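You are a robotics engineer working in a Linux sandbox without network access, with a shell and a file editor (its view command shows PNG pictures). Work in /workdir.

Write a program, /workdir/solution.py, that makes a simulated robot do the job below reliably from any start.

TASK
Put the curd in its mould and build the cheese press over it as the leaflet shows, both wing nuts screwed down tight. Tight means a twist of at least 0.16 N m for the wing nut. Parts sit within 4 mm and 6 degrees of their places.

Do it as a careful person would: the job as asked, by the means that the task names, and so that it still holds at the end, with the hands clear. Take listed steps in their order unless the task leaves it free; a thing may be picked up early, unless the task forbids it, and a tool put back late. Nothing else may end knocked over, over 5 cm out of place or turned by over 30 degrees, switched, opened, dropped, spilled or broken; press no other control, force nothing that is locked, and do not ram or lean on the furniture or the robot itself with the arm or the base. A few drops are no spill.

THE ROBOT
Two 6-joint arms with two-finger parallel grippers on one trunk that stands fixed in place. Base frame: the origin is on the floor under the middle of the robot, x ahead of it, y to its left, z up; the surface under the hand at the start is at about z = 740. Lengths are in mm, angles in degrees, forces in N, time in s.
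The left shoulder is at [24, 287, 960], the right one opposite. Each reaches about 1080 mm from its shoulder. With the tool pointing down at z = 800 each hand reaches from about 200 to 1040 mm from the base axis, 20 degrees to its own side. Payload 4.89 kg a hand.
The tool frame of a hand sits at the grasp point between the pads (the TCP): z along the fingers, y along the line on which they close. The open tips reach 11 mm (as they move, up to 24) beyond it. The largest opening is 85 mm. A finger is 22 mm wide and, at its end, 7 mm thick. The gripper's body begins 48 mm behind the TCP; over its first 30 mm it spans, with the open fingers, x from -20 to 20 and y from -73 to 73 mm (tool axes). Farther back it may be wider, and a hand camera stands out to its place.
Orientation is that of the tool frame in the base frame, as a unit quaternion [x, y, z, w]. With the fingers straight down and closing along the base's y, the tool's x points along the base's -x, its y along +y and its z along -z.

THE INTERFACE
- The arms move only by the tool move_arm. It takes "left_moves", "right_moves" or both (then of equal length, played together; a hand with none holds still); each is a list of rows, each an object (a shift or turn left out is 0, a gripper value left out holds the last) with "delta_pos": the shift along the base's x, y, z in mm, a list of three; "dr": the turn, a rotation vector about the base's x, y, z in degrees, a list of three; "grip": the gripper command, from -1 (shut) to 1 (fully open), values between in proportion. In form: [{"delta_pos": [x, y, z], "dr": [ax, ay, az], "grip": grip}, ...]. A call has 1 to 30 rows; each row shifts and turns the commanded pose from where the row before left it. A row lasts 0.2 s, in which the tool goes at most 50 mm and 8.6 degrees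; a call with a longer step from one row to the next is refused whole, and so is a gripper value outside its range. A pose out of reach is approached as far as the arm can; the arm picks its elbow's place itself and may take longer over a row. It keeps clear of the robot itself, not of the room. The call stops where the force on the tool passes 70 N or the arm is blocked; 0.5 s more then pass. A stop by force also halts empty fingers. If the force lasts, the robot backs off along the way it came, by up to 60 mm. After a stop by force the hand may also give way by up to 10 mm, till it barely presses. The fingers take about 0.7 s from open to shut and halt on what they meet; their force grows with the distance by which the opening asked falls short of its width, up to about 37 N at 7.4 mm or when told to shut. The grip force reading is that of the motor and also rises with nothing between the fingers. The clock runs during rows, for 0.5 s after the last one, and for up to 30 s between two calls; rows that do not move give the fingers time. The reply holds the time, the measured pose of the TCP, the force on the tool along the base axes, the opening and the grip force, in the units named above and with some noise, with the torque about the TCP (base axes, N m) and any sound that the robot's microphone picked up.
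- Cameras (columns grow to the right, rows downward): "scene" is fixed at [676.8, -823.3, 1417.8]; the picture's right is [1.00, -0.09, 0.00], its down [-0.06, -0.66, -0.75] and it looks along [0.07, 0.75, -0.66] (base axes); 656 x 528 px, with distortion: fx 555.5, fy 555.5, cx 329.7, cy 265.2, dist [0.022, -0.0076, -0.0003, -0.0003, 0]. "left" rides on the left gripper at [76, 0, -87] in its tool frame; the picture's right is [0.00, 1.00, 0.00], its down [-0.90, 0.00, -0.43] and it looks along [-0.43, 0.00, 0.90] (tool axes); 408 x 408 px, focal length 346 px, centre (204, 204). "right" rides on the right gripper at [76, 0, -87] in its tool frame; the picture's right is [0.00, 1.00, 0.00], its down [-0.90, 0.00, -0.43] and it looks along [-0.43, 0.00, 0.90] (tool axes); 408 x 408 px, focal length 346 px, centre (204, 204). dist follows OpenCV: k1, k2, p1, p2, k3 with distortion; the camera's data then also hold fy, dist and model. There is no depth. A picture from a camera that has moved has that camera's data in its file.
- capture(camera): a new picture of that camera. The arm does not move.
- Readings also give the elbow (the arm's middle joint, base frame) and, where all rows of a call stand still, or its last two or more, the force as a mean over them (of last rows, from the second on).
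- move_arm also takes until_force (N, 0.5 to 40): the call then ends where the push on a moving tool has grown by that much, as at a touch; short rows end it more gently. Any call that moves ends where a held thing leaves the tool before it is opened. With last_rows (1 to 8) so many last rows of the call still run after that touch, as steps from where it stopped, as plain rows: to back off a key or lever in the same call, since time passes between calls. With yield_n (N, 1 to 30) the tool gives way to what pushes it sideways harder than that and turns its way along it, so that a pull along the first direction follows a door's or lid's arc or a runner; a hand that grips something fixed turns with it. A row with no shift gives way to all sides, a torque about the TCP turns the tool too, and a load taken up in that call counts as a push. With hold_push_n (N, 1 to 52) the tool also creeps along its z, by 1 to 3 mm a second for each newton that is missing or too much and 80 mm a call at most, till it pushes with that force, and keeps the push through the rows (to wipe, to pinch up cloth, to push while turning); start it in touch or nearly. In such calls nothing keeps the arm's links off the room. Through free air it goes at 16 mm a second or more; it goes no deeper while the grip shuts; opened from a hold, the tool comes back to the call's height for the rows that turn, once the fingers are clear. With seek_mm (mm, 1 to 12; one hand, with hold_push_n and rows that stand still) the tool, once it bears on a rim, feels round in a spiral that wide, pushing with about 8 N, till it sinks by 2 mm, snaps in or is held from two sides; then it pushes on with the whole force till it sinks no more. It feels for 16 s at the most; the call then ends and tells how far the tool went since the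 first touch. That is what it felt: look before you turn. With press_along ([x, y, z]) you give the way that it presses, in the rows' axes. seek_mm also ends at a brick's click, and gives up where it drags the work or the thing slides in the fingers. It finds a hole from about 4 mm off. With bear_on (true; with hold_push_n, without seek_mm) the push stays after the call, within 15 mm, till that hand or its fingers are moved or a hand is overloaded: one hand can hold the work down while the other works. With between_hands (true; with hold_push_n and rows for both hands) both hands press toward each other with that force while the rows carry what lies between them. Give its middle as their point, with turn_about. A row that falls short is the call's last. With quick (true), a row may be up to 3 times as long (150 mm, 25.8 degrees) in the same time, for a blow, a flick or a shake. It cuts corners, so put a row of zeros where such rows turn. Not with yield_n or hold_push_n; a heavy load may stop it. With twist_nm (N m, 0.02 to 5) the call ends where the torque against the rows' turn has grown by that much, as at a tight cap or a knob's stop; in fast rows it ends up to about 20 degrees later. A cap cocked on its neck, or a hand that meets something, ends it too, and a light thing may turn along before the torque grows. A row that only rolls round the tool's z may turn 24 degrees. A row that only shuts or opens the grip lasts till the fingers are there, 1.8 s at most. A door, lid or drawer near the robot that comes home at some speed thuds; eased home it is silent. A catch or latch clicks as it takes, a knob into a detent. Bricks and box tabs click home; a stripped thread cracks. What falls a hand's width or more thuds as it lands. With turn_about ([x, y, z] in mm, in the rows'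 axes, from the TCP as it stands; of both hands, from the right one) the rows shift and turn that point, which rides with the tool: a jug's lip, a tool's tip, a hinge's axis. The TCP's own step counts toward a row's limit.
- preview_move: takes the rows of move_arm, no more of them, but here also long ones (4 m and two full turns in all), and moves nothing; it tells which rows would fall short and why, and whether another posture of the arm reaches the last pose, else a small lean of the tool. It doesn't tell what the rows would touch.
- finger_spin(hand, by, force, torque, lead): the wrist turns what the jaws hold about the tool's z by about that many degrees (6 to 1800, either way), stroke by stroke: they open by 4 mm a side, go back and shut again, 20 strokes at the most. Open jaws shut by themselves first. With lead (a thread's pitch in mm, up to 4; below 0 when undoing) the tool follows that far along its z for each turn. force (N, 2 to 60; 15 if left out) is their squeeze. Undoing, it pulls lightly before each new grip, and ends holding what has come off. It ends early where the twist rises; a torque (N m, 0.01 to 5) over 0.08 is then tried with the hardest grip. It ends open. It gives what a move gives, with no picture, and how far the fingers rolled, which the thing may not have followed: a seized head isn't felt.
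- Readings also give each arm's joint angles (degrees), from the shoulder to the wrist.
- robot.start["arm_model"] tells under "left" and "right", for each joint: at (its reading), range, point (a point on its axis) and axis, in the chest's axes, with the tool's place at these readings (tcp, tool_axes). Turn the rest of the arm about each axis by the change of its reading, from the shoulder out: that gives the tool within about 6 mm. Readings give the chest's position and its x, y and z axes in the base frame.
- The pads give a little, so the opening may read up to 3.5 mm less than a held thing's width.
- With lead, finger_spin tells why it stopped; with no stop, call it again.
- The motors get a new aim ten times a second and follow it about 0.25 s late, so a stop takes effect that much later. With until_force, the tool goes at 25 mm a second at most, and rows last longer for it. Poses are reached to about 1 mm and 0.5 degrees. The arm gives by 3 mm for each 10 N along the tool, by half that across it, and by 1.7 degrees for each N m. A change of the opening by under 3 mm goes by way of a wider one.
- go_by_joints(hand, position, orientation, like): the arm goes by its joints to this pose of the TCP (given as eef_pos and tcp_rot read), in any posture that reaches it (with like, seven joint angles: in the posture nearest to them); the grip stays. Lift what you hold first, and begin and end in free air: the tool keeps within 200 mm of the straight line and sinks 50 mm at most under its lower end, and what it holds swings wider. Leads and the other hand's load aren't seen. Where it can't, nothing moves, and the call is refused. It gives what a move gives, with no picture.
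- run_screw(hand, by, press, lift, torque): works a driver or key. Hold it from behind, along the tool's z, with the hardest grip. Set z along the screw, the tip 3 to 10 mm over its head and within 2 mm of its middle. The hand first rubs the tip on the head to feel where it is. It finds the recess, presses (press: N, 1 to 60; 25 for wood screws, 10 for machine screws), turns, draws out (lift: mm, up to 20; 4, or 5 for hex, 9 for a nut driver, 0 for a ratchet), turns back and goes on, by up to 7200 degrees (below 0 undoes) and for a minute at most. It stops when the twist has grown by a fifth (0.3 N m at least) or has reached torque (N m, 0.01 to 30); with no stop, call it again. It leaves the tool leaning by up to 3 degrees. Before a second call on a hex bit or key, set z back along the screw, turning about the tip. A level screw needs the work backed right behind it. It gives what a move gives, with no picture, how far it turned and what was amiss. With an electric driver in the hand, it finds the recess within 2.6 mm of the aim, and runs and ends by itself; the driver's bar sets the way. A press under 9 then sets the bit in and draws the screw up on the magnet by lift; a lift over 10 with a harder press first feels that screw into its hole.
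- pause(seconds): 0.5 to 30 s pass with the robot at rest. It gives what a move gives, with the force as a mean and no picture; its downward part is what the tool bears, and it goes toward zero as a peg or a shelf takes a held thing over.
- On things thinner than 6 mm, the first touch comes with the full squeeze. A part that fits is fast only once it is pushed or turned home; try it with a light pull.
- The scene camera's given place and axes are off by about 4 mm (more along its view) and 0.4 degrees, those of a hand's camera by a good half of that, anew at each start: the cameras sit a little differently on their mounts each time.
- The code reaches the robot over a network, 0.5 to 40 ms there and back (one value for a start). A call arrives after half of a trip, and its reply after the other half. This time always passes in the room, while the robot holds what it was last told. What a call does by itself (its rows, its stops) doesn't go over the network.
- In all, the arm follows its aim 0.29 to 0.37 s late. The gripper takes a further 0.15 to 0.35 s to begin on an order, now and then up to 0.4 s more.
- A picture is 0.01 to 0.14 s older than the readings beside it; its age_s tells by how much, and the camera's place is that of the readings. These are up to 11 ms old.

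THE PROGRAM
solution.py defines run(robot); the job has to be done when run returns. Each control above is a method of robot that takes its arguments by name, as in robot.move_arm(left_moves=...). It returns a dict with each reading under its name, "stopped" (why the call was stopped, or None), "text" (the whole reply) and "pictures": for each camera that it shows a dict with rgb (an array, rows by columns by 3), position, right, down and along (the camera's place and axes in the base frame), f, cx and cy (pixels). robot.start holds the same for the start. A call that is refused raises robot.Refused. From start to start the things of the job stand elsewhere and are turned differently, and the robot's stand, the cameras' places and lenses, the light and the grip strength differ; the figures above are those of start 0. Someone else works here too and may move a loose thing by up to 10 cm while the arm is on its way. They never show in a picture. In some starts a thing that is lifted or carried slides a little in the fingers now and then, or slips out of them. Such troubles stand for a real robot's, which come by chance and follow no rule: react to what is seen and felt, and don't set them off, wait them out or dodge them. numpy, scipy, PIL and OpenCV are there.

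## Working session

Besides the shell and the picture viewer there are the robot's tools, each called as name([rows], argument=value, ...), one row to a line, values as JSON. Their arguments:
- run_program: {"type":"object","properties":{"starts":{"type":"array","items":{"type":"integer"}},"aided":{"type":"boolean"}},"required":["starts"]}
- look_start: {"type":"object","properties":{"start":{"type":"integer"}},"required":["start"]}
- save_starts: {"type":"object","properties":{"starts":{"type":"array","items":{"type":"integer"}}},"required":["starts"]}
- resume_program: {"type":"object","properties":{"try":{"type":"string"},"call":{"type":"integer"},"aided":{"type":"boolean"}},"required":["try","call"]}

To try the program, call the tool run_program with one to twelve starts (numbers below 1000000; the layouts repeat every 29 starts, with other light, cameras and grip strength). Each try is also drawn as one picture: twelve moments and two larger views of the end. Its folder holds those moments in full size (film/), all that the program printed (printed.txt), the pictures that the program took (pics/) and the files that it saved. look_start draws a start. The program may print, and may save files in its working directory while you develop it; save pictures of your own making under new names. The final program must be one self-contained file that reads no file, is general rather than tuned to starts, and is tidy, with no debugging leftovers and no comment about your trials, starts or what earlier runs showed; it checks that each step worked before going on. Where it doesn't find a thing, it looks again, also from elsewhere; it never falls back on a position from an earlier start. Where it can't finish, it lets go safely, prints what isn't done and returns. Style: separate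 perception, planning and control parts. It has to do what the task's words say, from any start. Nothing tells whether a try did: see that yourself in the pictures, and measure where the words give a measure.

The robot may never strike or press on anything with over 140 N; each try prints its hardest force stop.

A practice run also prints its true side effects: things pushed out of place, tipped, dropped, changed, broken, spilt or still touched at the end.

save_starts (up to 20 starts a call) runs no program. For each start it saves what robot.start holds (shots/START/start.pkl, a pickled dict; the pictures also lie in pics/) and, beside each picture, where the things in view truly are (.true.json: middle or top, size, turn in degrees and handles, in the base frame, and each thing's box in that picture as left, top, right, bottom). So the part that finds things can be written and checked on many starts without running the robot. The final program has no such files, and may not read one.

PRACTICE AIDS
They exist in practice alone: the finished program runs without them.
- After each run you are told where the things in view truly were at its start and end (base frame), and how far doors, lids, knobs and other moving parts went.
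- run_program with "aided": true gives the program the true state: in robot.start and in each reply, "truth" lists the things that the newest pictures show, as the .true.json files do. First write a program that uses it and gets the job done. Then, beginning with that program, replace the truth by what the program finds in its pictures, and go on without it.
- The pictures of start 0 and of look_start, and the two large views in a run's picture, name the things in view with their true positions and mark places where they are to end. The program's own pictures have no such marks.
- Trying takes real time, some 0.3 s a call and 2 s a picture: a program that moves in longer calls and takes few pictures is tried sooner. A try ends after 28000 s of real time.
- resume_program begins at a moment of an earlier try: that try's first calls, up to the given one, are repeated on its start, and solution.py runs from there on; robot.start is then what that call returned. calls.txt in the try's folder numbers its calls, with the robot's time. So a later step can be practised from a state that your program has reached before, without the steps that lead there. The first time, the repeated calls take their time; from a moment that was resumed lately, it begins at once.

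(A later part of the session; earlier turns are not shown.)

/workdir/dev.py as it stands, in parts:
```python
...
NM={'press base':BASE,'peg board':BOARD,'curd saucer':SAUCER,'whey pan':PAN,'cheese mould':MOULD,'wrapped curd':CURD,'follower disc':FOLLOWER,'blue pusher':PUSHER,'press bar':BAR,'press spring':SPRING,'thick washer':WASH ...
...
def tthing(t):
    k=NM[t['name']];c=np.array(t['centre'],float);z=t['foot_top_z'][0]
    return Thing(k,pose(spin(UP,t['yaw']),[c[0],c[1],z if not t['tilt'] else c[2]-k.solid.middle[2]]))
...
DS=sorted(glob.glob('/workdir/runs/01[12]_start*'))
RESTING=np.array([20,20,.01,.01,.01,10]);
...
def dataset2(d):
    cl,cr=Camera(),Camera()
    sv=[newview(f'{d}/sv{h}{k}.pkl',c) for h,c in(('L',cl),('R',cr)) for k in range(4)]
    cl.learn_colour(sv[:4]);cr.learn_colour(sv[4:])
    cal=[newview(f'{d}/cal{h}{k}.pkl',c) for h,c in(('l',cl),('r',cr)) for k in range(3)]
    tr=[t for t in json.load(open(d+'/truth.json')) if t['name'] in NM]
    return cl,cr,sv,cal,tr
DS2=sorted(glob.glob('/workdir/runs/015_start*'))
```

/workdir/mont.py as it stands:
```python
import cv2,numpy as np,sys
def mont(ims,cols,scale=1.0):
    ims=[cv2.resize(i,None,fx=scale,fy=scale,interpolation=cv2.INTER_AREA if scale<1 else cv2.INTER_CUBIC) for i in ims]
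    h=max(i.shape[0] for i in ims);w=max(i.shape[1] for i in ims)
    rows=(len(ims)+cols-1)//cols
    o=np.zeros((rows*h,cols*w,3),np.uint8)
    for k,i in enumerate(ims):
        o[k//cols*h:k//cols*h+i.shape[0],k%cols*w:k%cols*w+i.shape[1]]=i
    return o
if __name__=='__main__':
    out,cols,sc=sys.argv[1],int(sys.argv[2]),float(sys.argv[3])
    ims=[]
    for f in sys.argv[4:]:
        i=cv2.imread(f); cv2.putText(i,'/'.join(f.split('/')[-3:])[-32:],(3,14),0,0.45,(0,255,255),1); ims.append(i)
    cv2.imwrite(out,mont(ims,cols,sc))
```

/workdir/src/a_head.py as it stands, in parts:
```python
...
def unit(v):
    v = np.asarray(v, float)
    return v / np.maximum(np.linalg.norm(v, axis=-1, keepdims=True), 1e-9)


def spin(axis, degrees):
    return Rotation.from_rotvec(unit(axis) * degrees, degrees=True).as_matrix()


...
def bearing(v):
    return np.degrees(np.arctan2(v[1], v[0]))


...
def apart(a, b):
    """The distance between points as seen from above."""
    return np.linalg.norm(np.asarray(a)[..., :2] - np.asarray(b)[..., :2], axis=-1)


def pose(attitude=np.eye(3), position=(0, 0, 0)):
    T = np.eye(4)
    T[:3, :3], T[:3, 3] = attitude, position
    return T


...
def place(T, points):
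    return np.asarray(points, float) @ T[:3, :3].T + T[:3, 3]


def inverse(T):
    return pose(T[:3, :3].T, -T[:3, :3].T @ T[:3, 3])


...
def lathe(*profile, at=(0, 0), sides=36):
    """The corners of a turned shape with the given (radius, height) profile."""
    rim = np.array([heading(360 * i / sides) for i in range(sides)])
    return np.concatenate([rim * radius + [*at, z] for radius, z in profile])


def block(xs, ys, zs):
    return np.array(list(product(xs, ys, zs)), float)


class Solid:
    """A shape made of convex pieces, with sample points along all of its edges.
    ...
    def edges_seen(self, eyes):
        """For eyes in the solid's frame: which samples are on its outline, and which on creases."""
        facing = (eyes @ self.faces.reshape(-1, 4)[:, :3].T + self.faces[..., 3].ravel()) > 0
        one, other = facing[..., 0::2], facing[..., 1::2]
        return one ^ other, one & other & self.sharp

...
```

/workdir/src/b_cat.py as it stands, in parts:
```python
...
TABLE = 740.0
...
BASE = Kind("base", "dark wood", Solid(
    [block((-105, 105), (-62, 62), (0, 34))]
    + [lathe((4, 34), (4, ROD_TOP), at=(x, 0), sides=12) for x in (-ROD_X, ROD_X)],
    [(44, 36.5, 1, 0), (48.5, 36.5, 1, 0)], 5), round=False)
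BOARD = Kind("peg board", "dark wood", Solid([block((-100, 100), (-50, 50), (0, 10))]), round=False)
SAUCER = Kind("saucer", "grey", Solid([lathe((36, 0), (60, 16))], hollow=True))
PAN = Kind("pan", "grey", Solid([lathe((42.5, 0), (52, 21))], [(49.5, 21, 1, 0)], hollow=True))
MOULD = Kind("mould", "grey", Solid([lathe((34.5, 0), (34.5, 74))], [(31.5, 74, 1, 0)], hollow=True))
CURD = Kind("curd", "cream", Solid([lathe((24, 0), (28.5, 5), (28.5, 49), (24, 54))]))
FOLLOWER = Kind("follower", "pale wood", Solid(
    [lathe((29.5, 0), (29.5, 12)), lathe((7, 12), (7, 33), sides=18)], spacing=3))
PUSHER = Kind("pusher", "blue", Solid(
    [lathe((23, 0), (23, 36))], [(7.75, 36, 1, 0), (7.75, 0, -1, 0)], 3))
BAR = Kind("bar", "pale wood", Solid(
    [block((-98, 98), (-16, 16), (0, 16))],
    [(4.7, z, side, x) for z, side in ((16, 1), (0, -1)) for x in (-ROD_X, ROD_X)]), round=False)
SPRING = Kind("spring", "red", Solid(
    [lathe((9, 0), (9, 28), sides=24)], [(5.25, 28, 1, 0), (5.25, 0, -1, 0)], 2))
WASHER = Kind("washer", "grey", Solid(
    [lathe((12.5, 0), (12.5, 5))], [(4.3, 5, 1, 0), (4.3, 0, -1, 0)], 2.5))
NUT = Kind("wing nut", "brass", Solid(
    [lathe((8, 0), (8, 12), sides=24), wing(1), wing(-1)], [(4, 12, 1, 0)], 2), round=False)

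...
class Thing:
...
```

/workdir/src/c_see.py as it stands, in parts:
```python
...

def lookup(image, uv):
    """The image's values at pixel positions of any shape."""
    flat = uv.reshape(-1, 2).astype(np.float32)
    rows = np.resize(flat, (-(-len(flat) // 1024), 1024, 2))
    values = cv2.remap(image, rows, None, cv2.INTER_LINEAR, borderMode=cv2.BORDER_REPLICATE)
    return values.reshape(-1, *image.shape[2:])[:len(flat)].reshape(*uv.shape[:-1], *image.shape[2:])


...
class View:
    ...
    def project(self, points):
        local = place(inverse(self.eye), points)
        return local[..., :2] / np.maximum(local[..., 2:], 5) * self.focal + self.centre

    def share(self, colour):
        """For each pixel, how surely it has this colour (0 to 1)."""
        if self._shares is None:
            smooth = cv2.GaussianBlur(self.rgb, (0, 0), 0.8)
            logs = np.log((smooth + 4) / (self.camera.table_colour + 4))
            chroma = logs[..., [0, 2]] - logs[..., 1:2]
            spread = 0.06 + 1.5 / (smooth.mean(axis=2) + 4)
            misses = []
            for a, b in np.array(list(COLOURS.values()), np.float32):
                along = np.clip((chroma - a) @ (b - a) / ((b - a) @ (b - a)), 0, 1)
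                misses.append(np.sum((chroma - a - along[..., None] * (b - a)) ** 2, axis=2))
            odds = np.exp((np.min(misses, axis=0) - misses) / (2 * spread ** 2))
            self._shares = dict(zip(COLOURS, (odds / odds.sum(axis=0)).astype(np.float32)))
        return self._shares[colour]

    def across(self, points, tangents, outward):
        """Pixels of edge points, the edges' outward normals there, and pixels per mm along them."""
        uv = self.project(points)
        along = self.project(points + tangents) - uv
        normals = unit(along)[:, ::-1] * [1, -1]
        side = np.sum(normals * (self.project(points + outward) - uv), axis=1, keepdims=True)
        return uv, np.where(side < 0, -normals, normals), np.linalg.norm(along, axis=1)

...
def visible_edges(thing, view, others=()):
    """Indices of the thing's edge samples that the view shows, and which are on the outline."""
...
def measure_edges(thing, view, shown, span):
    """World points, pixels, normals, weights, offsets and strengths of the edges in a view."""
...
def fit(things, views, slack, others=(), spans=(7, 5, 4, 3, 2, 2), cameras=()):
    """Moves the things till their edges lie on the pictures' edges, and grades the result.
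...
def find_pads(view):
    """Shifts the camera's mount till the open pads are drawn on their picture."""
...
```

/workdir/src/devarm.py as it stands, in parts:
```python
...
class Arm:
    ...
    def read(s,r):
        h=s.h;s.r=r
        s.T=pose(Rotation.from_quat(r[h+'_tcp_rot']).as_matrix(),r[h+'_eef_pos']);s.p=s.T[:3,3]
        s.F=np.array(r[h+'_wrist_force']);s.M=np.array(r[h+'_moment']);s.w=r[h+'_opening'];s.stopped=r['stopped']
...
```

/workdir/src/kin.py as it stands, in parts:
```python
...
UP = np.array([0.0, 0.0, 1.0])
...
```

```bash
cd /workdir && cat > tmp/resid.py <<'E'
exec(open('dev.py').read())
from collections import defaultdict
R=defaultdict(list);E=defaultdict(list)
for d in DS2:
    cl,cr,sv,cal,tr=dataset2(d);tr=[t for t in tr if not t['tilt']]
    find_pads(sv[0]);find_pads(sv[4]);th=[tthing(t) for t in tr]
    fit(th,sv+cal,RESTING,th,spans=(5,4,3,3,2,2),cameras=[cl,cr])
    for t,u in zip(th,tr):
        E[t.kind.name].append([*(t.middle-u['centre'])[:2],t.quality])
        S=t.kind.solid
        for v in sv+cal:
            sh,o=visible_edges(t,v,th)
            if len(sh)<6: continue
            pts,uv,n,w,off,st=measure_edges(t,v,sh,3)
            mm=off*place(inverse(v.eye),pts)[:,2]/v.focal
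            for i,m,ww,s,oo,nn,p in zip(sh,mm,w,st,o,n,pts):
                q=S.points[i];vert=abs(S.tangents[i,2])>.5
                mark=S.faces[i,0,:3]@S.faces[i,1,:3]>.9999
                if mark:
                    c=np.array([np.round(q[0]/77)*77 if t.kind is BAR else 0,0,q[2]]);rad=q-c
                    sg=np.sign(nn@(v.project(p+t.pose[:3,:3]@unit(rad))-v.project(p)));key=('mark',round(np.linalg.norm(rad)),round(q[2]));m=m*sg
                elif vert: key=('side','rod' if t.kind is BASE and q[2]>34 else round(np.hypot(*q[:2])/5)*5 if t.kind.round else '',)
                else: key=('out' if oo else 'crease',round(q[2]),round(np.hypot(*q[:2])) if t.kind.round else ('x' if abs(S.tangents[i,0])>.9 else 'y') if q[2]<100 and t.kind is not NUT else '')
                if s>0.05:R[(t.kind.name,)+key].append((m,s))
for k in sorted(R,key=str):
    a=np.array(R[k])
    if len(a)>60: print(k,len(a),'med %.2f  iqr %.2f str %.2f'%(np.median(a[:,0]),np.subtract(*np.percentile(a[:,0],[75,25])),np.median(a[:,1])))
for k,a in E.items(): a=np.array(a);print(k,a.mean(0),a.std(0))
E
python3 tmp/resid.py
```

```text
('bar', 'crease', 16, 'x') 1727 med 0.15  iqr 0.56 str 0.31
('bar', 'crease', 16, 'y') 309 med 0.05  iqr 0.59 str 0.43
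('bar', 'mark', 5, 16) 1661 med -0.32  iqr 1.11 str 0.48
('bar', 'out', 0, 'x') 1817 med -0.50  iqr 0.66 str 0.25
('bar', 'out', 0, 'y') 306 med -0.36  iqr 1.62 str 0.19
('bar', 'out', 16, 'x') 1830 med -0.02  iqr 0.38 str 0.38
('bar', 'out', 16, 'y') 283 med -0.04  iqr 0.53 str 0.32
('bar', 'side', '') 451 med -0.13  iqr 1.02 str 0.24
('base', 'crease', 219, '') 227 med -0.20  iqr 1.31 str 0.24
('base', 'crease', 34, 'x') 978 med -0.09  iqr 0.94 str 0.17
('base', 'crease', 34, 'y') 350 med 0.10  iqr 1.77 str 0.19
('base', 'mark', 44, 36) 755 med 0.55  iqr 0.64 str 0.29
('base', 'mark', 48, 36) 755 med 0.10  iqr 0.69 str 0.23
('base', 'out', 0, 'x') 1027 med -1.02  iqr 1.08 str 0.32
('base', 'out', 0, 'y') 387 med -0.56  iqr 1.79 str 0.28
('base', 'out', 219, '') 234 med -0.40  iqr 0.90 str 0.20
('base', 'out', 34, 'x') 1922 med -0.36  iqr 0.74 str 0.25
('base', 'out', 34, 'y') 1501 med -0.43  iqr 0.94 str 0.25
('base', 'side', '') 454 med -0.96  iqr 1.19 str 0.20
('base', 'side', 'rod') 4316 med -0.06  iqr 1.12 str 0.21
('curd', 'crease', 49, 28) 317 med -0.08  iqr 0.58 str 0.16
('curd', 'crease', 54, 24) 515 med 0.06  iqr 0.60 str 0.16
('curd', 'out', 49, 28) 258 med -0.26  iqr 1.20 str 0.27
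('curd', 'out', 5, 28) 407 med -0.16  iqr 0.46 str 0.25
('curd', 'side', 30) 485 med -0.04  iqr 0.69 str 0.30
('follower', 'crease', 12, 29) 438 med 0.11  iqr 0.69 str 0.30
('follower', 'crease', 33, 7) 100 med -0.67  iqr 2.60 str 0.18
('follower', 'out', 0, 29) 505 med -1.06  iqr 1.49 str 0.24
('follower', 'out', 12, 29) 472 med -0.24  iqr 0.53 str 0.27
('follower', 'out', 12, 7) 109 med 0.31  iqr 1.87 str 0.15
('follower', 'out', 33, 7) 121 med -1.55  iqr 1.49 str 0.22
('follower', 'side', 30) 100 med -0.33  iqr 0.81 str 0.34
('follower', 'side', 5) 174 med -0.09  iqr 0.93 str 0.20
('mould', 'crease', 74, 34) 243 med -0.23  iqr 2.82 str 0.29
('mould', 'mark', 31, 74) 155 med -0.09  iqr 1.97 str 0.30
('mould', 'out', 0, 34) 406 med -0.32  iqr 0.82 str 0.28
('mould', 'out', 74, 34) 267 med -0.14  iqr 1.01 str 0.38
('mould', 'side', 35) 347 med 0.48  iqr 0.60 str 0.35
('pan', 'crease', 21, 52) 263 med 0.17  iqr 1.02 str 0.41
('pan', 'mark', 49, 21) 368 med 1.65  iqr 1.61 str 0.36
('pan', 'out', 0, 42) 255 med -0.55  iqr 2.84 str 0.28
('pan', 'out', 21, 52) 945 med 0.05  iqr 0.88 str 0.46
('pan', 'side', 45) 80 med -0.46  iqr 1.57 str 0.46
('pan', 'side', 50) 78 med 0.34  iqr 0.74 str 0.48
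('peg board', 'crease', 10, 'x') 793 med 0.16  iqr 1.83 str 0.22
('peg board', 'crease', 10, 'y') 467 med 0.12  iqr 0.83 str 0.27
('peg board', 'out', 0, 'x') 825 med -0.49  iqr 1.07 str 0.20
('peg board', 'out', 0, 'y') 428 med -0.22  iqr 2.27 str 0.23
('peg board', 'out', 10, 'x') 941 med -0.48  iqr 0.84 str 0.20
('peg board', 'out', 10, 'y') 408 med -0.49  iqr 1.03 str 0.21
('peg board', 'side', '') 113 med -0.42  iqr 1.50 str 0.18
('pusher', 'crease', 36, 23) 182 med 0.30  iqr 0.89 str 0.19
('pusher', 'mark', 8, 36) 264 med -0.54  iqr 0.49 str 0.47
('pusher', 'out', 0, 23) 253 med -0.18  iqr 0.79 str 0.23
('pusher', 'out', 36, 23) 233 med 0.03  iqr 0.60 str 0.25
('pusher', 'side', 25) 307 med 0.04  iqr 0.66 str 0.29
('saucer', 'out', 16, 60) 2091 med -0.77  iqr 2.40 str 0.46
('spring', 'crease', 28, 9) 612 med 0.06  iqr 1.49 str 0.36
('spring', 'mark', 5, 28) 1162 med 0.31  iqr 1.41 str 0.49
('spring', 'out', 0, 9) 617 med -1.00  iqr 0.92 str 0.28
('spring', 'out', 28, 9) 638 med -0.80  iqr 1.11 str 0.37
('spring', 'side', 10) 1495 med -0.41  iqr 0.65 str 0.36
('washer', 'crease', 5, 12) 605 med 0.16  iqr 0.41 str 0.48
('washer', 'mark', 4, 5) 755 med -0.12  iqr 0.44 str 0.34
('washer', 'out', 0, 12) 609 med -1.99  iqr 1.84 str 0.58
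('washer', 'out', 5, 12) 646 med 0.08  iqr 0.35 str 0.38
('washer', 'side', 10) 128 med -0.01  iqr 0.40 str 0.39
('wing nut', 'crease', 12, '') 166 med 0.23  iqr 0.95 str 0.40
('wing nut', 'crease', 22, '') 181 med 0.30  iqr 1.32 str 0.32
('wing nut', 'mark', 4, 12) 330 med -0.47  iqr 0.74 str 0.47
('wing nut', 'out', 0, '') 162 med -0.28  iqr 1.01 str 0.28
('wing nut', 'out', 12, '') 166 med -0.21  iqr 0.84 str 0.32
('wing nut', 'out', 22, '') 142 med 0.16  iqr 1.07 str 0.28
('wing nut', 'side', '') 853 med 0.06  iqr 1.30 str 0.31
base [-0.19 -0.22  0.54] [0.09 0.13 0.02]
pan [ 0.08 -0.37  0.75] [0.22 0.32 0.02]
mould [ 0.14 -0.18  0.75] [0.71 0.12 0.01]
curd [-0.13  0.02  0.8 ] [0.17 0.38 0.03]
follower [ 0.24 -0.13  0.73] [0.52 0.35 0.03]
pusher [0.05 0.   0.85] [0.22 0.33 0.03]
bar [-0.12 -0.04  0.88] [0.33 0.36 0.04]
spring [-0.   -0.19  0.73] [0.38 0.4  0.04]
washer [-0.12 -0.24  0.81] [0.28 0.48 0.02]
wing nut [-0.05  0.29  0.79] [0.24 0.24 0.02]
peg board [-0.25 -0.1   0.7 ] [0.17 0.35 0.05]
saucer [-1.76 -0.85  0.6 ] [0.77 0.21 0.01]
```

```bash
cd /workdir && cat src/t3.py | sed -n 20,60p; ls runs/011_start19 | tr '\n' ' '; cat runs/011_start19/cl0.json; python3 mont.py tmp/m.png 4 0.85 runs/011_start19/cl[0-3]_0.png runs/011_start19/cl[0-3]_1.png
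```

```text
    R.go(pose(down(0),[500,-450,1070]),step=48);calib(L);L.go(pose(down(0),[500,450,1070]),step=48);calib(R)
    def view(a,c,az,el,d):
        for extra in range(0,50,8):
          for azz in (az,az*0.6):
            al=heading(azz)*np.sin(np.radians(el+extra))-UP*np.cos(np.radians(el+extra));Rm=spin(heading(azz+90),25.4-el-extra)@down(azz)
            T=pose(Rm,c-al*d-Rm@[76,0,-87])
            if a.link.reaches(T): return T
    k=0
    for t in list(tr.values()):
        if t['name'] in('wing nut','press spring') and (t['tilt'] or t['foot_top_z'][0]>741 or (t['name']=='wing nut' and k==0)):
            c=np.array(t['centre'])
            if np.linalg.norm(c[:2]-B[:2])<150: d=330
            else: d=200
            for j,az in enumerate((-35,35)):
                T=view(R,c,az,25,d)
                if T is None: continue
                if j==0:R.go(shifted(T,[0,0,max(0,1010-T[2,3])*0.7]),step=48) if R.link.reaches(shifted(T,[0,0,max(0,1010-T[2,3])*0.7])) else None
                R.go(T,step=48);cap(R,f'cl{k}_{j}')
            json.dump(t,open(f'cl{k}.json','w'));k+=1
            R.go(pose(down(0),[min(R.p[0],750),R.p[1],1010]),step=48)
    json.dump(list(tr.values()),open('truth.json','w'))
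call0.pkl call0.png call1.pkl call1.png call2.pkl call2.png calls.txt calr0.pkl calr0.png calr1.pkl calr1.png calr2.pkl calr2.png cl0.json cl0_0.pkl cl0_0.png cl0_1.pkl cl0_1.png cl1.json cl1_0.pkl cl1_0.png cl1_1.pkl cl1_1.png cl2.json cl2_0.pkl cl2_0.png cl2_1.pkl cl2_1.png film film.png log.txt pics printed.txt solution.py svL0.pkl svL0.png svL1.pkl svL1.png svL2.pkl svL2.png svL3.pkl svL3.png svR0.pkl svR0.png svR1.pkl svR1.png svR2.pkl svR2.png svR3.pkl svR3.png truth.json {"name": "press spring", "centre": [712.0, -109.0, 748.0], "size": [18.0, 18.0, 28.0], "yaw": 93.0, "tilt": 90, "foot_top_z": [737.0, 760.0]}
```

View /workdir/tmp/m.png

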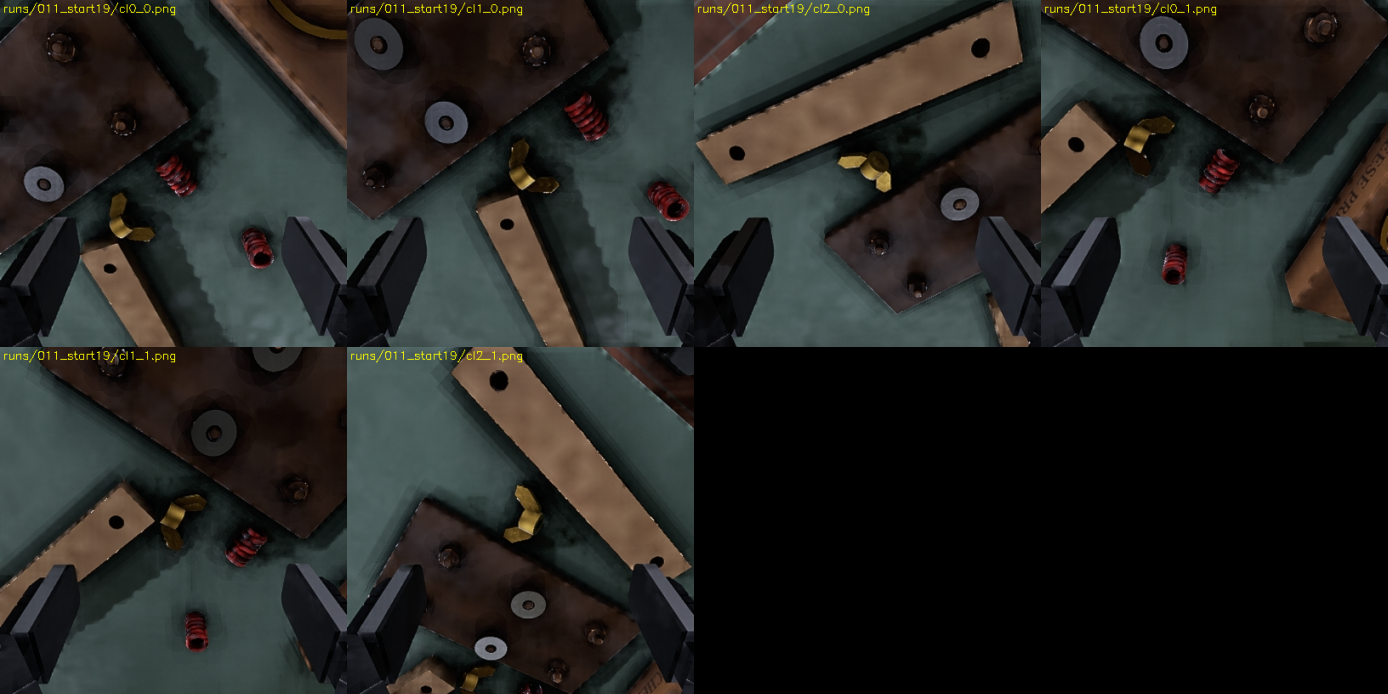

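```bash
cd /workdir && python3 - <<'E'
p='src/b_cat.py';s=open(p).read()
s=s.replace("[block((-105, 105), (-62, 62), (0, 34))]","[block((-104.6, 104.6), (-61.6, 61.6), (1, 34))]")
s=s.replace("[(44, 36.5, 1, 0), (48.5, 36.5, 1, 0)], 5)","[(44.5, 36.5, 1, 0), (48.5, 36.5, 1, 0)], 5)")
s=s.replace('Solid([block((-100, 100), (-50, 50), (0, 10))]), round=False)','''Solid(
    [block((-99.5, 99.5), (-49.5, 49.5), (0, 10))]), round=False)''')
s=s.replace("lathe((36, 0), (60, 16))","lathe((36, 0), (59.2, 16))")
s=s.replace("Solid([lathe((42.5, 0), (52, 21))], [(49.5, 21, 1, 0)], hollow=True)","Solid([lathe((42, 0), (52, 21))], hollow=True)")
s=s.replace("[lathe((29.5, 0), (29.5, 12)), lathe((7, 12), (7, 33), sides=18)]","[lathe((28.6, 0), (29.4, 12)), lathe((7, 12), (7, 30), (5, 33), sides=18)]")
s=s.replace("[(7.75, 36, 1, 0), (7.75, 0, -1, 0)]","[(7.3, 36, 1, 0), (7.3, 0, -1, 0)]")
s=s.replace("[(4.7, z, side, x)","[(4.4, z, side, x)")
s=s.replace("[lathe((9, 0), (9, 28), sides=24)], [(5.25, 28, 1, 0), (5.25, 0, -1, 0)]","[lathe((8.5, 0.5), (8.5, 27.5), sides=24)], [(5.5, 27.5, 1, 0), (5.5, 0.5, -1, 0)]")
s=s.replace("[(4.3, 5, 1, 0), (4.3, 0, -1, 0)]","[(4.2, 5, 1, 0), (4.2, 0, -1, 0)]")
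s=s.replace("[(4, 12, 1, 0)]","[(3.6, 12, 1, 0), (3.6, 0, -1, 0)]")
open(p,'w').write(s)
E
cat > src/c_tfind.py <<'E'


CELL = 3.0
AREA = np.dstack(np.meshgrid(np.arange(380, 1250, CELL), np.arange(-720, 780, CELL), [TABLE],
                             indexing="ij"))


def colour_at(points, views, colour):
    """The mean share of the colour at the points' pixels, and how many views show each point."""
    total, count = 0.0, 0.0
    for view in views:
        uv = view.project(points)
        shown = lookup(view.clear, uv)
        total, count = total + shown * lookup(view.share(colour), uv), count + shown
    return total / np.maximum(count, 0.5), count


def footprint(corners, shape, origin):
    """The cells of a grid that lie under a convex piece."""
    cells = np.zeros(shape, np.uint8)
    outline = cv2.convexHull((16 * (corners[:, 1::-1] - origin[1::-1]) / CELL).round().astype(np.int32))
    return cv2.fillConvexPoly(cells, outline, 1, shift=4) > 0


def spot(kind, views, level=TABLE, count=8):
    """The upright poses where the views show most of the kind's colour and shape, best first."""
    body = kind.solid.pieces[0]
    picture, _ = colour_at(AREA + UP * (level - TABLE + body[:, 2].max()), views, kind.colour)
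    size = int(np.linalg.norm(body[:, :2], axis=1).max() / CELL) + 7
    yaws = np.arange(0, 180, 180 if kind.round or kind is NUT else 4)
    scores = []
    for yaw in yaws:
        inside = footprint(body @ spin(UP, yaw).T, (2 * size + 1,) * 2, -size * CELL * FLAT)
        distance = CELL * ndimage.distance_transform_edt(~inside)
        around = (distance > 6) & (distance < 18)
        stamp = inside / inside.sum() - around / around.sum()
        scores.append(cv2.filter2D(picture.astype(np.float32), -1, stamp))
    best, yaw = np.max(scores, axis=0), yaws[np.argmax(scores, axis=0)]
    peaks = np.argwhere((best == ndimage.maximum_filter(best, 9)) & (best > 0.08))
    peaks = sorted(map(tuple, peaks), key=lambda cell: -best[cell])[:count]
    return [Thing(kind, pose(spin(UP, yaw[cell]), AREA[cell] + UP * (level - TABLE)), best[cell])
            for cell in peaks]


def outline_support(kind, attitudes, middles, view, width):
    """For many poses at once: how much of the outline the view bears out, less what it doesn't."""
    solid = kind.solid
    eyes = np.einsum("nji,nj->ni", attitudes, view.eye[:3, 3] - middles) + solid.middle
    n, s = np.nonzero(solid.edges_seen(eyes)[0] & (np.arange(len(solid.points)) % 2 == 0))
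    own = np.stack([solid.points - solid.middle, solid.tangents, solid.outward], axis=2)
    points, tangents, outward = np.moveaxis(attitudes[n] @ own[s], 2, 0)
    uv, normals, scale = view.across(points + middles[n], tangents, outward)
    inner, outer = uv - width * normals, uv + width * normals
    inside, outside = lookup(view.texture, inner), lookup(view.texture, outer)
    contrast = np.linalg.norm(inside - outside, axis=1) / (inside[:, 0] + 25)
    share = view.share(kind.colour)
    merit = lookup(share, inner) * (np.minimum(contrast / 0.4, 1) + 1 - lookup(share, outer)) - 0.7
    return np.bincount(n, merit * solid.lengths[s] * scale * lookup(view.clear, uv), len(middles))


def orient(kind, views, near, others=()):
    """The pose, however it lies, that best explains the views of a thing within reach of near."""
    solid, chance = kind.solid, np.random.default_rng(0)
    reach = np.linspace(-1, 1, 25) * (25 + solid.radius / 2)
    points = block(near[0] + reach, near[1] + reach, near[2] + reach / 2)
    points = points[points[:, 2] > TABLE + 2]
    share, count = colour_at(points, views, kind.colour)
    odds = (share * count) ** 8 + 1e-9
    middles = points[chance.choice(len(points), 2500, p=odds / odds.sum())]
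    attitudes = Rotation.random(len(middles), random_state=chance).as_matrix()
    attitudes[:400] = [spin(UP, yaw) for yaw in chance.uniform(0, 360, 400)]
    for step, width in ((1.0, 4), (0.7, 3), (0.5, 2.5), (0.3, 2), (0.0, 2)):
        merit = sum(outline_support(kind, attitudes, middles, view, width) for view in views)
        leaders, order = [], np.argsort(-merit)
        while len(order) and len(leaders) < 24:
            leaders.append(order[0])
            alike = np.abs(np.einsum("nij,ij->nj", attitudes[order], attitudes[order[0]]))
            order = order[alike[:, 2 * kind.round:].min(axis=1) < 0.98]
        chosen = np.repeat(leaders, 40)
        noise = chance.normal(size=(len(chosen), 6)) * step * (np.arange(len(chosen)) % 40 > 0)[:, None]
        attitudes = Rotation.from_rotvec(12 * noise[:, :3], degrees=True).as_matrix() @ attitudes[chosen]
        middles = middles[chosen] + (1.5 + solid.radius / 15) * noise[:, 3:]
    things = [Thing(kind, pose(attitude, middle - attitude @ solid.middle))
              for attitude, middle in zip(attitudes[:160:40], middles[:160:40])]
    for thing in things:
        fit([thing], views, LOOSE, others, spans=(4, 3, 3, 2, 2))
    return max(things, key=lambda thing: thing.quality)
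E
cat >> dev.py <<'E'
LOOSE=np.array([5,5,5,10,10,10.])
E
cat > tmp/spot.py <<'E'
exec(open('dev.py').read())
sel=sys.argv[1:]
for d in DS2+DS:
    if sel and not any(d.endswith('start'+x) for x in sel): continue
    cl,cr,sv,cal,tr=(dataset2 if d in DS2 else dataset)(d)
    find_pads(sv[0]);find_pads(sv[4]);t0=time.time();out=[]
    for kind,level in((BASE,0),(BOARD,0),(SAUCER,0),(PAN,0),(MOULD,0),(CURD,0),(FOLLOWER,0),(PUSHER,0),(BAR,0),(WASHER,18),(SPRING,0),(NUT,0)):
        c=spot(kind,sv,TABLE+level,6);T=[np.array(t['centre']) for t in tr if NM[t['name']] is kind]
        good=[];bad=[]
        for t in c:
            s=t.quality;e0=min(apart(t.middle,u) for u in T) if T else 999
            if kind not in(SPRING,NUT): fit([t],sv,RESTING)
            e=min(apart(t.middle,u) for u in T) if T else 999
            (good if e<(4 if kind not in(SPRING,NUT) else 22) else bad).append((t.quality,s,e0))
        b=max(bad)[0] if bad else 0
        flag='!!' if len(good)<len(T) or min(good)[0]<b+0.15 else ''
        out.append(f"{flag}{kind.name[:4]} "+'/'.join('%.2f'%g[0] for g in good)+'|%.2f'%b)
    print(d[-7:],'%.0fs'%(time.time()-t0),' '.join(out),flush=True)
E
python3 tmp/spot.py
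```

```text
_start0 5s !!base |0.29 peg  0.79|0.22 !!sauc |0.59 pan 0.79|0.42 moul 0.70|0.43 !!curd |0.42 foll 0.71|0.23 push 0.71|0.47 bar 0.88/0.92|0.49 !!wash 0.79|0.52 spri 0.68/0.64|0.00 wing 0.73/0.65|0.29
start17 5s !!base |0.30 peg  0.78|0.26 sauc 0.65|0.36 pan 0.83|0.43 moul 0.73|0.40 !!curd |0.44 foll 0.72|0.29 push 0.74|0.43 bar 0.88/0.86|0.37 wash 0.85/0.83|0.56 spri 0.65/0.60|0.23 wing 0.68/0.55|0.39
start24 4s base 0.32|0.17 peg  0.78|0.33 sauc 0.67|0.36 pan 0.83|0.38 moul 0.70|0.47 curd 0.78|0.12 foll 0.76|0.21 push 0.84|0.37 bar 0.84/0.83|0.18 !!wash 0.83|0.57 spri 0.66/0.61|0.21 wing 0.80/0.67|0.28
_start3 5s base 0.42|0.17 peg  0.81|0.24 sauc 0.62|0.24 pan 0.79|0.29 moul 0.75|0.41 !!curd |0.47 foll 0.76|0.25 push 0.87|0.52 bar 0.89/0.92|0.20 wash 0.81/0.79|0.56 spri 0.79/0.44|0.00 !!wing 0.43/0.36|0.26
start11 5s base 0.39|0.19 peg  0.73|0.47 sauc 0.73|0.26 pan 0.86|0.39 moul 0.75|0.45 curd 0.80|0.10 foll 0.78|0.20 push 0.79|0.33 bar 0.74/0.75|0.16 wash 0.78/0.75|0.56 spri 0.69/0.63|0.26 wing 0.71/0.69|0.32
start16 5s !!base |0.31 !!peg  |0.34 !!sauc |0.59 pan 0.83|0.29 moul 0.73|0.39 curd 0.75|0.06 foll 0.77|0.27 push 0.74|0.45 bar 0.81/0.78|0.07 wash 0.83/0.86|0.49 spri 0.69/0.50|0.00 wing 0.73/0.70|0.36
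start17 5s base 0.51|0.29 peg  0.78|0.52 sauc 0.64|0.41 pan 0.84|0.41 moul 0.71|0.44 !!curd |0.44 foll 0.72|0.27 push 0.78|0.42 bar 0.91/0.89|0.39 wash 0.86/0.84|0.58 spri 0.77/0.64|0.26 wing 0.67/0.61|0.38
start19 5s !!base |0.27 peg  0.70|0.47 sauc 0.59|0.32 pan 0.80|0.33 moul 0.71|0.31 curd 0.68|0.06 foll 0.77|0.22 !!push 0.67|0.54 bar 0.88/0.81|0.18 !!wash 0.81|0.56 spri 0.78/0.60|0.25 wing 0.68/0.62|0.27
start21 5s !!base 0.32|0.29 !!peg  0.49|0.49 !!sauc |0.49 pan 0.62|0.35 moul 0.70|0.29 !!curd |0.53 foll 0.66|0.22 push 0.83|0.40 bar 0.69/0.74|0.16 !!wash 0.78|0.61 spri 0.83/0.58|0.16 wing 0.81/0.54|0.34
_start3 6s base 0.39|0.21 peg  0.83|0.25 sauc 0.64|0.26 pan 0.80|0.30 moul 0.74|0.46 curd 0.50|0.07 foll 0.77|0.28 push 0.88|0.52 bar 0.89/0.92|0.21 wash 0.85/0.80|0.54 spri 0.78/0.63|0.09 wing 0.42/0.42|0.25
start30 5s !!base |0.33 !!peg  |0.42 sauc 0.69|0.25 pan 0.87|0.37 moul 0.76|0.42 curd 0.85|0.00 foll 0.78|0.28 push 0.91|0.49 bar 0.82/0.91|0.10 wash 0.78/0.85|0.53 spri 0.64/0.64|0.20 wing 0.69/0.60|0.29
start33 5s base 0.33|0.16 peg  0.74|0.28 sauc 0.63|0.31 pan 0.80|0.34 moul 0.77|0.37 curd 0.69|0.12 foll 0.75|0.23 push 0.86|0.43 bar 0.84/0.75|0.46 wash 0.84/0.84|0.55 spri 0.77/0.73|0.20 wing 0.65/0.53|0.29
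start35 5s !!base |0.23 !!peg  |0.25 sauc 0.63|0.33 pan 0.85|0.36 moul 0.69|0.43 !!curd |0.45 foll 0.78|0.31 push 0.92|0.56 bar 0.89/0.77|0.28 wash 0.77/0.76|0.58 spri 0.77/0.49|0.24 wing 0.50/0.43|0.27
start37 5s !!base 0.29|0.20 peg  0.56|0.19 sauc 0.63|0.32 pan 0.87|0.32 moul 0.78|0.37 curd 0.46|0.11 foll 0.80|0.22 push 0.82|0.46 bar 0.77/0.72|0.16 wash 0.81/0.81|0.46 spri 0.82/0.72|0.22 wing 0.82/0.65|0.32
start38 6s !!base |0.20 peg  0.73|0.17 sauc 0.62|0.33 pan 0.77|0.31 moul 0.69|0.37 !!curd |0.41 foll 0.76|0.21 push 0.81|0.41 bar 0.86/0.81|0.19 wash 0.77/0.83|0.56 spri 0.64/0.59|0.12 wing 0.71/0.71|0.38
start39 4s !!base |0.26 peg  0.68|0.24 !!sauc |0.65 pan 0.78|0.29 moul 0.70|0.41 !!curd |0.53 foll 0.78|0.26 push 0.85|0.52 bar 0.79/0.76|0.19 wash 0.80/0.83|0.54 spri 0.59/0.58|0.35 !!wing 0.70/0.49|0.36
start42 4s !!base |0.28 peg  0.82|0.56 !!sauc |0.64 pan 0.78|0.39 moul 0.68|0.37 curd 0.68|0.03 foll 0.70|0.27 push 0.81|0.17 bar 0.86/0.87|0.45 wash 0.84/0.81|0.46 spri 0.82/0.71|0.21 wing 0.73/0.65|0.34
start43 5s base 0.46|0.28 peg  0.77|0.47 sauc 0.68|0.36 pan 0.79|0.33 moul 0.70|0.32 curd 0.81|0.01 foll 0.81|0.31 push 0.82|0.08 bar 0.88/0.80|0.15 wash 0.84/0.81|0.48 spri 0.72/0.57|0.23 !!wing 0.74/0.48|0.36
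start47 5s !!base |0.20 !!peg  |0.28 sauc 0.75|0.30 pan 0.84|0.32 moul 0.75|0.43 !!curd |0.50 foll 0.54|0.26 push 0.91|0.49 bar 0.82/0.71|0.17 wash 0.76/0.73|0.51 spri 0.73/0.71|0.23 wing 0.76/0.75|0.24
start49 5s !!base |0.30 peg  0.82|0.45 sauc 0.66|0.30 pan 0.81|0.33 moul 0.72|0.48 curd 0.82|0.09 foll 0.71|0.22 push 0.83|0.39 bar 0.90/0.87|0.19 !!wash 0.80|0.55 !!spri 0.71/0.29|0.22 wing 0.66/0.48|0.32
start56 5s !!base |0.41 peg  0.74|0.33 !!sauc |0.55 pan 0.72|0.40 moul 0.71|0.34 !!curd |0.61 foll 0.68|0.29 push 0.73|0.08 bar 0.87/0.68|0.16 wash 0.81/0.80|0.48 spri 0.66/0.61|0.22 wing 0.66/0.66|0.34
start58 5s !!base |0.36 peg  0.76|0.25 !!sauc |0.61 pan 0.80|0.46 moul 0.81|0.45 curd 0.80|0.10 foll 0.77|0.24 push 0.88|0.47 bar 0.85/0.88|0.51 wash 0.81/0.82|0.60 spri 0.77/0.59|0.18 wing 0.74/0.69|0.30
```

```bash
cd /workdir && python3 - <<'E'
p='src/c_tfind.py';s=open(p).read()
i=s.index('def orient(')
s=s[:i]+'''def sift(kind, views, attitudes, middles, freedom, breadth):
    """Improves a crowd of guessed poses in rounds; gives the best few that differ, as Things."""
    chance, size = np.random.default_rng(0), kind.solid.radius
    views = [view for view in views if view.shows(middles.mean(axis=0), size + 20)]
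    for step, width in ((1.0, 4), (0.6, 3), (0.4, 2.5), (0.25, 2), (0.0, 2)):
        merit = sum((outline_support(kind, attitudes, middles, view, width) for view in views),
                    np.zeros(len(middles)))
        leaders, order = [], np.argsort(-merit)
        while len(order) and len(leaders) < breadth:
            leaders.append(order[0])
            alike = np.abs(np.einsum("nij,ij->nj", attitudes[order], attitudes[order[0]]))
            order = order[(alike[:, 2 * kind.round:].min(axis=1) < 0.98)
                          | (np.linalg.norm(middles[order] - middles[order[0]], axis=1) > size / 2)]
        chosen = np.repeat(leaders, 40)
        noise = chance.normal(size=(len(chosen), 6)) * step * freedom
        noise[::40] = 0
        attitudes = Rotation.from_rotvec(noise[:, 3:] * 4.5 / size).as_matrix() @ attitudes[chosen]
        middles = middles[chosen] + noise[:, :3] * (1.5 + size / 25)
    return [Thing(kind, pose(attitude, middle - attitude @ kind.solid.middle))
            for attitude, middle in zip(attitudes[::40], middles[::40])]


def locate(guess, views, others=()):
    """The upright pose near a rough guess that best explains the views."""
    reach = np.linspace(-1, 1, 15) * min(guess.kind.solid.radius, 20)
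    middles = guess.middle + block(reach, reach, (0,))
    attitudes = np.repeat([guess.pose[:3, :3]], len(middles), axis=0)
    thing = sift(guess.kind, views, attitudes, middles, np.array([1, 1, 0, 0, 0, 1]), 2)[0]
    fit([thing], views, RESTING, others, spans=(4, 3, 2, 2))
    return thing


def orient(kind, views, near, others=()):
    """The pose, however it lies, that best explains the views of a thing somewhere near a point."""
    chance = np.random.default_rng(0)
    reach = np.linspace(-1, 1, 25) * (25 + kind.solid.radius / 2)
    points = block(near[0] + reach, near[1] + reach, near[2] + reach / 1.5)
    points = points[points[:, 2] > TABLE + 2]
    share, count = colour_at(points, views, kind.colour)
    odds = (share * count) ** 8 + 1e-9
    middles = points[chance.choice(len(points), 2500, p=odds / odds.sum())]
    attitudes = Rotation.random(len(middles), random_state=chance).as_matrix()
    attitudes[:400] = [spin(UP, yaw) for yaw in chance.uniform(0, 360, 400)]
    things = sift(kind, views, attitudes, middles, np.ones(6), 24)[:4]
    for thing in things:
        fit([thing], views, LOOSE, others, spans=(4, 3, 3, 2, 2))
    return max(things, key=lambda thing: thing.quality)
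'''
open(p,'w').write(s)
p='src/c_see.py';s=open(p).read()
s=s.replace('''    def share(self, colour):''','''    def shows(self, point, radius):
        """Whether some of a ball lies within the picture."""
        local = place(inverse(self.eye), point)
        return np.abs(local[:2]).max() < local[2] * self.centre[0] / self.focal + 1.2 * radius

    def share(self, colour):''')
s=s.replace('''def lookup(image, uv):''','''# How far a pose may stray in a fit: along its own axes and about them.
RESTING = np.array([20, 20, 0.01, 0.01, 0.01, 10])
LOOSE = np.array([5.0, 5, 5, 10, 10, 10])


def lookup(image, uv):''')
open(p,'w').write(s)
E
sed -i 's/if kind not in(SPRING,NUT): fit(\[t\],sv,RESTING)/if kind not in(SPRING,NUT): t=locate(t,sv)/' tmp/spot.py
export OMP_NUM_THREADS=1 OPENBLAS_NUM_THREADS=1; (python3 tmp/spot.py 0 17 24 3 11 16 19 21 > tmp/o1.txt 2>&1 &  python3 tmp/spot.py 30 33 35 37 38 39 42 43 47 49 56 58 > tmp/o2.txt 2>&1; wait); cat tmp/o1.txt tmp/o2.txt
```

```text
_start0 8s !!base |0.33 peg  0.79|0.54 !!sauc |0.60 pan 0.79|0.41 !!moul 0.70|0.77 curd 0.77|0.18 foll 0.71|0.29 push 0.71|0.48 bar 0.88/0.92|0.57 !!wash 0.80|0.53 spri 0.68/0.64|0.00 wing 0.73/0.65|0.29
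start17 9s !!base |0.39 peg  0.78|0.50 !!sauc 0.65|0.54 pan 0.83|0.48 !!moul 0.73/0.73|0.75 curd 0.72|0.03 foll 0.72|0.31 push 0.73|0.44 bar 0.88/0.86|0.44 wash 0.85/0.83|0.52 spri 0.65/0.60|0.23 wing 0.68/0.55|0.39
start24 7s base 0.59|0.42 peg  0.82|0.37 sauc 0.69|0.37 pan 0.83|0.38 moul 0.72|0.53 curd 0.78|0.20 foll 0.76|0.26 push 0.85|0.47 bar 0.84/0.83|0.19 !!wash 0.83|0.56 spri 0.66/0.61|0.21 wing 0.80/0.67|0.28
_start3 9s base 0.55|0.33 peg  0.82|0.51 sauc 0.62|0.44 pan 0.79|0.43 !!moul 0.74|0.73 curd 0.78|0.05 foll 0.76|0.30 push 0.88|0.50 bar 0.89/0.92|0.21 wash 0.82/0.79|0.57 spri 0.79/0.44|0.00 !!wing 0.43/0.36|0.26
start11 9s base 0.60|0.44 peg  0.73|0.45 sauc 0.72|0.37 pan 0.86|0.38 moul 0.75|0.49 curd 0.83|0.13 foll 0.77|0.24 push 0.80|0.46 bar 0.75/0.75|0.17 wash 0.78/0.76|0.53 spri 0.69/0.63|0.26 wing 0.71/0.69|0.32
start16 8s !!base |0.43 !!peg  |0.45 !!sauc |0.58 pan 0.84|0.39 !!moul 0.75|0.73 curd 0.75|0.15 foll 0.77|0.28 push 0.74|0.46 bar 0.81/0.78|0.08 wash 0.83/0.86|0.48 spri 0.69/0.50|0.00 wing 0.73/0.70|0.36
start17 8s base 0.59|0.40 peg  0.79|0.55 sauc 0.64|0.48 pan 0.84|0.43 !!moul 0.73/0.73|0.74 curd 0.73|0.05 foll 0.72|0.30 push 0.77|0.44 bar 0.91/0.89|0.42 wash 0.86/0.84|0.50 spri 0.77/0.64|0.26 wing 0.67/0.61|0.38
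start19 9s !!base |0.49 peg  0.70|0.53 sauc 0.59|0.42 pan 0.81|0.40 moul 0.70|0.35 curd 0.70|0.09 foll 0.77|0.30 push 0.67|0.50 bar 0.89/0.81|0.20 !!wash 0.81|0.58 spri 0.78/0.60|0.25 wing 0.68/0.62|0.27
start21 8s base 0.58|0.37 !!peg  0.50|0.49 !!sauc |0.49 !!pan 0.62|0.49 moul 0.72|0.53 curd 0.75|0.05 foll 0.66|0.23 push 0.83|0.47 bar 0.69/0.75|0.20 !!wash 0.78|0.52 spri 0.83/0.58|0.16 wing 0.81/0.54|0.34
_start3 8s base 0.51|0.35 peg  0.82|0.50 sauc 0.64|0.42 pan 0.77|0.42 !!moul 0.76|0.77 curd 0.76|0.05 foll 0.77|0.33 push 0.88|0.51 bar 0.89/0.92|0.22 wash 0.85/0.80|0.54 spri 0.78/0.63|0.09 wing 0.42/0.42|0.25
start30 8s base 0.61|0.37 !!peg  |0.51 sauc 0.70|0.44 pan 0.88|0.43 !!moul 0.76/0.76|0.76 curd 0.85|0.00 foll 0.77|0.29 push 0.91|0.58 bar 0.82/0.91|0.18 wash 0.78/0.85|0.52 spri 0.64/0.64|0.20 wing 0.69/0.60|0.29
start33 9s base 0.52|0.23 peg  0.74|0.49 sauc 0.64|0.40 pan 0.80|0.46 moul 0.76|0.60 curd 0.76|0.19 foll 0.75|0.24 push 0.86|0.55 bar 0.83/0.75|0.59 wash 0.83/0.84|0.53 spri 0.77/0.73|0.20 wing 0.65/0.53|0.29
start35 7s !!base |0.33 !!peg  |0.52 sauc 0.63|0.36 pan 0.84|0.43 !!moul 0.68|0.76 curd 0.80|0.15 foll 0.78|0.34 push 0.92|0.54 bar 0.89/0.78|0.37 wash 0.77/0.77|0.58 spri 0.77/0.49|0.24 wing 0.50/0.43|0.27
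start37 9s !!base 0.47|0.45 !!peg  0.56|0.44 sauc 0.63|0.35 pan 0.86|0.36 moul 0.79|0.32 curd 0.61|0.19 foll 0.80|0.25 push 0.83|0.44 bar 0.77/0.72|0.27 wash 0.81/0.82|0.48 spri 0.82/0.72|0.22 wing 0.82/0.65|0.32
start38 8s base 0.55|0.24 peg  0.73|0.53 sauc 0.63|0.34 pan 0.79|0.36 moul 0.70|0.51 curd 0.80|0.07 foll 0.76|0.25 push 0.81|0.44 bar 0.85/0.81|0.22 wash 0.78/0.84|0.47 spri 0.64/0.59|0.12 wing 0.71/0.71|0.38
start39 9s !!base |0.35 peg  0.68|0.41 !!sauc |0.66 pan 0.78|0.40 !!moul 0.70|0.73 curd 0.70|0.07 foll 0.78|0.29 push 0.84|0.52 bar 0.79/0.76|0.20 wash 0.80/0.83|0.52 spri 0.59/0.58|0.35 !!wing 0.70/0.49|0.36
start42 8s !!base 0.46|0.41 !!peg  0.82|0.72 !!sauc |0.64 pan 0.75|0.39 moul 0.68|0.48 curd 0.70|0.04 foll 0.70|0.31 push 0.80|0.17 bar 0.86/0.87/0.87|0.24 wash 0.84/0.82|0.51 spri 0.82/0.71|0.21 wing 0.73/0.65|0.34
start43 8s !!base 0.52|0.43 peg  0.77|0.55 sauc 0.68|0.31 pan 0.79|0.37 moul 0.68|0.37 curd 0.81|0.02 foll 0.81|0.31 push 0.82|0.12 bar 0.88/0.80|0.19 wash 0.84/0.81|0.46 spri 0.72/0.57|0.23 !!wing 0.74/0.48|0.36
start47 9s !!base |0.33 !!peg  |0.51 sauc 0.76|0.35 pan 0.84|0.47 !!moul 0.75|0.76 curd 0.72|0.12 foll 0.55|0.26 push 0.91|0.48 bar 0.83/0.71|0.25 wash 0.76/0.73|0.50 spri 0.73/0.71|0.23 wing 0.76/0.75|0.24
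start49 8s !!base 0.61|0.48 peg  0.81|0.45 sauc 0.65|0.34 pan 0.81|0.36 moul 0.72|0.48 curd 0.83|0.14 foll 0.71|0.27 push 0.83|0.45 bar 0.90/0.87|0.22 !!wash 0.80|0.54 !!spri 0.71/0.29|0.22 wing 0.66/0.48|0.32
start56 8s base 0.58|0.31 !!peg  0.75|0.67 !!sauc |0.54 pan 0.73|0.45 moul 0.70|0.33 curd 0.66|0.16 foll 0.69|0.29 push 0.76|0.19 bar 0.87/0.68|0.16 wash 0.81/0.80|0.48 spri 0.66/0.61|0.22 wing 0.66/0.66|0.34
start58 7s base 0.59|0.34 peg  0.76|0.53 !!sauc |0.61 pan 0.80|0.47 !!moul 0.79|0.77 curd 0.79|0.17 foll 0.78|0.30 push 0.88|0.48 bar 0.85/0.88|0.55 wash 0.81/0.82|0.59 spri 0.77/0.59|0.18 wing 0.74/0.69|0.30
```

```bash
cd /workdir && cat > tmp/spot2.py <<'E'
exec(open('dev.py').read())
ims=[]
for d in (DS2[0],[x for x in DS if x.endswith('35')][0],[x for x in DS if x.endswith('47')][0],[x for x in DS if x.endswith('t21')][0]):
    cl,cr,sv,cal,tr=(dataset2 if d in DS2 else dataset)(d)
    find_pads(sv[0]);find_pads(sv[4])
    for kind in (BASE,MOULD):
        T=[t['centre'][:2]+[t['yaw']] for t in tr if NM[t['name']] is kind];print(d,kind.name,T)
        for g in spot(kind,sv,TABLE,4):
            t=locate(g,sv);print('   ',g.middle[:2],round(bearing(g.pose[:3,0])),round(g.quality,2),'->',t.middle[:2],round(bearing(t.pose[:3,0])),round(t.quality,2))
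    p,_=colour_at(AREA+UP*34,sv,'dark wood');q,_=colour_at(AREA+UP*16,sv,'pale wood');r,_=colour_at(AREA+UP*16,sv,'grey')
    ims.append((np.dstack([r,q,p])*255).astype(np.uint8))
cv2.imwrite('tmp/m.png',mont(ims,2,1.4))
E
python3 tmp/spot2.py
```

```text
/workdir/runs/015_start0 base [[734.0, -45.0, -90.0]]
    [ 488. -501.] 84 0.63 -> [ 475.01 -501.97] 86 0.2
    [497. 453.] 88 0.6 -> [481.95 459.47] 90 0.3
    [ 494. -381.] 92 0.54 -> [ 480.77 -348.12] 90 0.27
    [485. 258.] 92 0.53 -> [481.37 265.39] 90 0.32
/workdir/runs/015_start0 mould [[639.0, 335.0, 143.0]]
    [1181.  642.] 0 0.66 -> [1202.69  678.06] 7 0.2
    [635. 333.] 0 0.65 -> [638.78 334.55] -7 0.7
    [1181.  450.] 0 0.63 -> [1215.46  449.  ] -9 0.77
    [1136.  450.] 0 0.61 -> [1164.64  450.33] -2 0.33
/workdir/runs/012_start35 base [[811.0, -53.0, -119.0]]
    [ 491. -504.] 84 0.64 -> [ 480.1  -512.61] 88 0.19
    [497. 456.] 88 0.61 -> [482.28 463.16] 90 0.3
    [ 494. -387.] 92 0.54 -> [ 482.39 -370.27] 90 0.3
    [ 494. -213.] 92 0.53 -> [ 482.68 -202.84] 90 0.31
/workdir/runs/012_start35 mould [[631.0, 119.0, 129.0]]
    [1184.  645.] 0 0.67 -> [1207.8   681.15] 1 0.23
    [1184.  453.] 0 0.64 -> [1217.05  451.29] 1 0.76
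    [626. 123.] 0 0.64 -> [632.45 120.74] -8 0.68
    [1139.  453.] 0 0.61 -> [1166.25  452.39] 0 0.3
/workdir/runs/012_start47 base [[810.0, 14.0, -99.0]]
    [497. 474.] 88 0.65 -> [485.15 480.16] 90 0.33
    [ 491. -492.] 84 0.62 -> [ 477.05 -498.41] 85 0.18
    [491. 195.] 96 0.54 -> [484.9  222.31] 90 0.3
    [497. 405.] 88 0.54 -> [485.02 380.32] 90 0.33
/workdir/runs/012_start47 mould [[893.0, 388.0, 160.0]]
    [893. 390.] 0 0.65 -> [896.78 388.93] -4 0.75
    [1193.  498.] 0 0.64 -> [1222.79  500.56] -8 0.76
    [1145.  495.] 0 0.62 -> [1174.22  495.76] 5 0.34
    [476. 606.] 0 0.54 -> [457.47 628.58] -7 0.15
/workdir/runs/011_start21 base [[660.0, 137.0, -20.0]]
    [ 914. -594.] 176 0.67 -> [ 914.85 -609.07] -180 0.37
    [656. 138.] 156 0.53 -> [659.05 137.68] 160 0.58
    [ 644. -594.] 176 0.53 -> [ 659.15 -609.37] -180 0.37
    [1241. -573.] 16 0.5 -> [1224.91 -612.29] 13 0.22
/workdir/runs/011_start21 mould [[824.0, 484.0, 149.0]]
    [818. 483.] 0 0.78 -> [823.01 484.27] -12 0.72
    [1175.  639.] 0 0.68 -> [1163.77  651.41] 1 0.53
    [1094.  615.] 0 0.5 -> [1114.27  633.84] 10 0.32
    [1181.   -9.] 0 0.44 -> [1188.25   -1.34] -4 0.3
```

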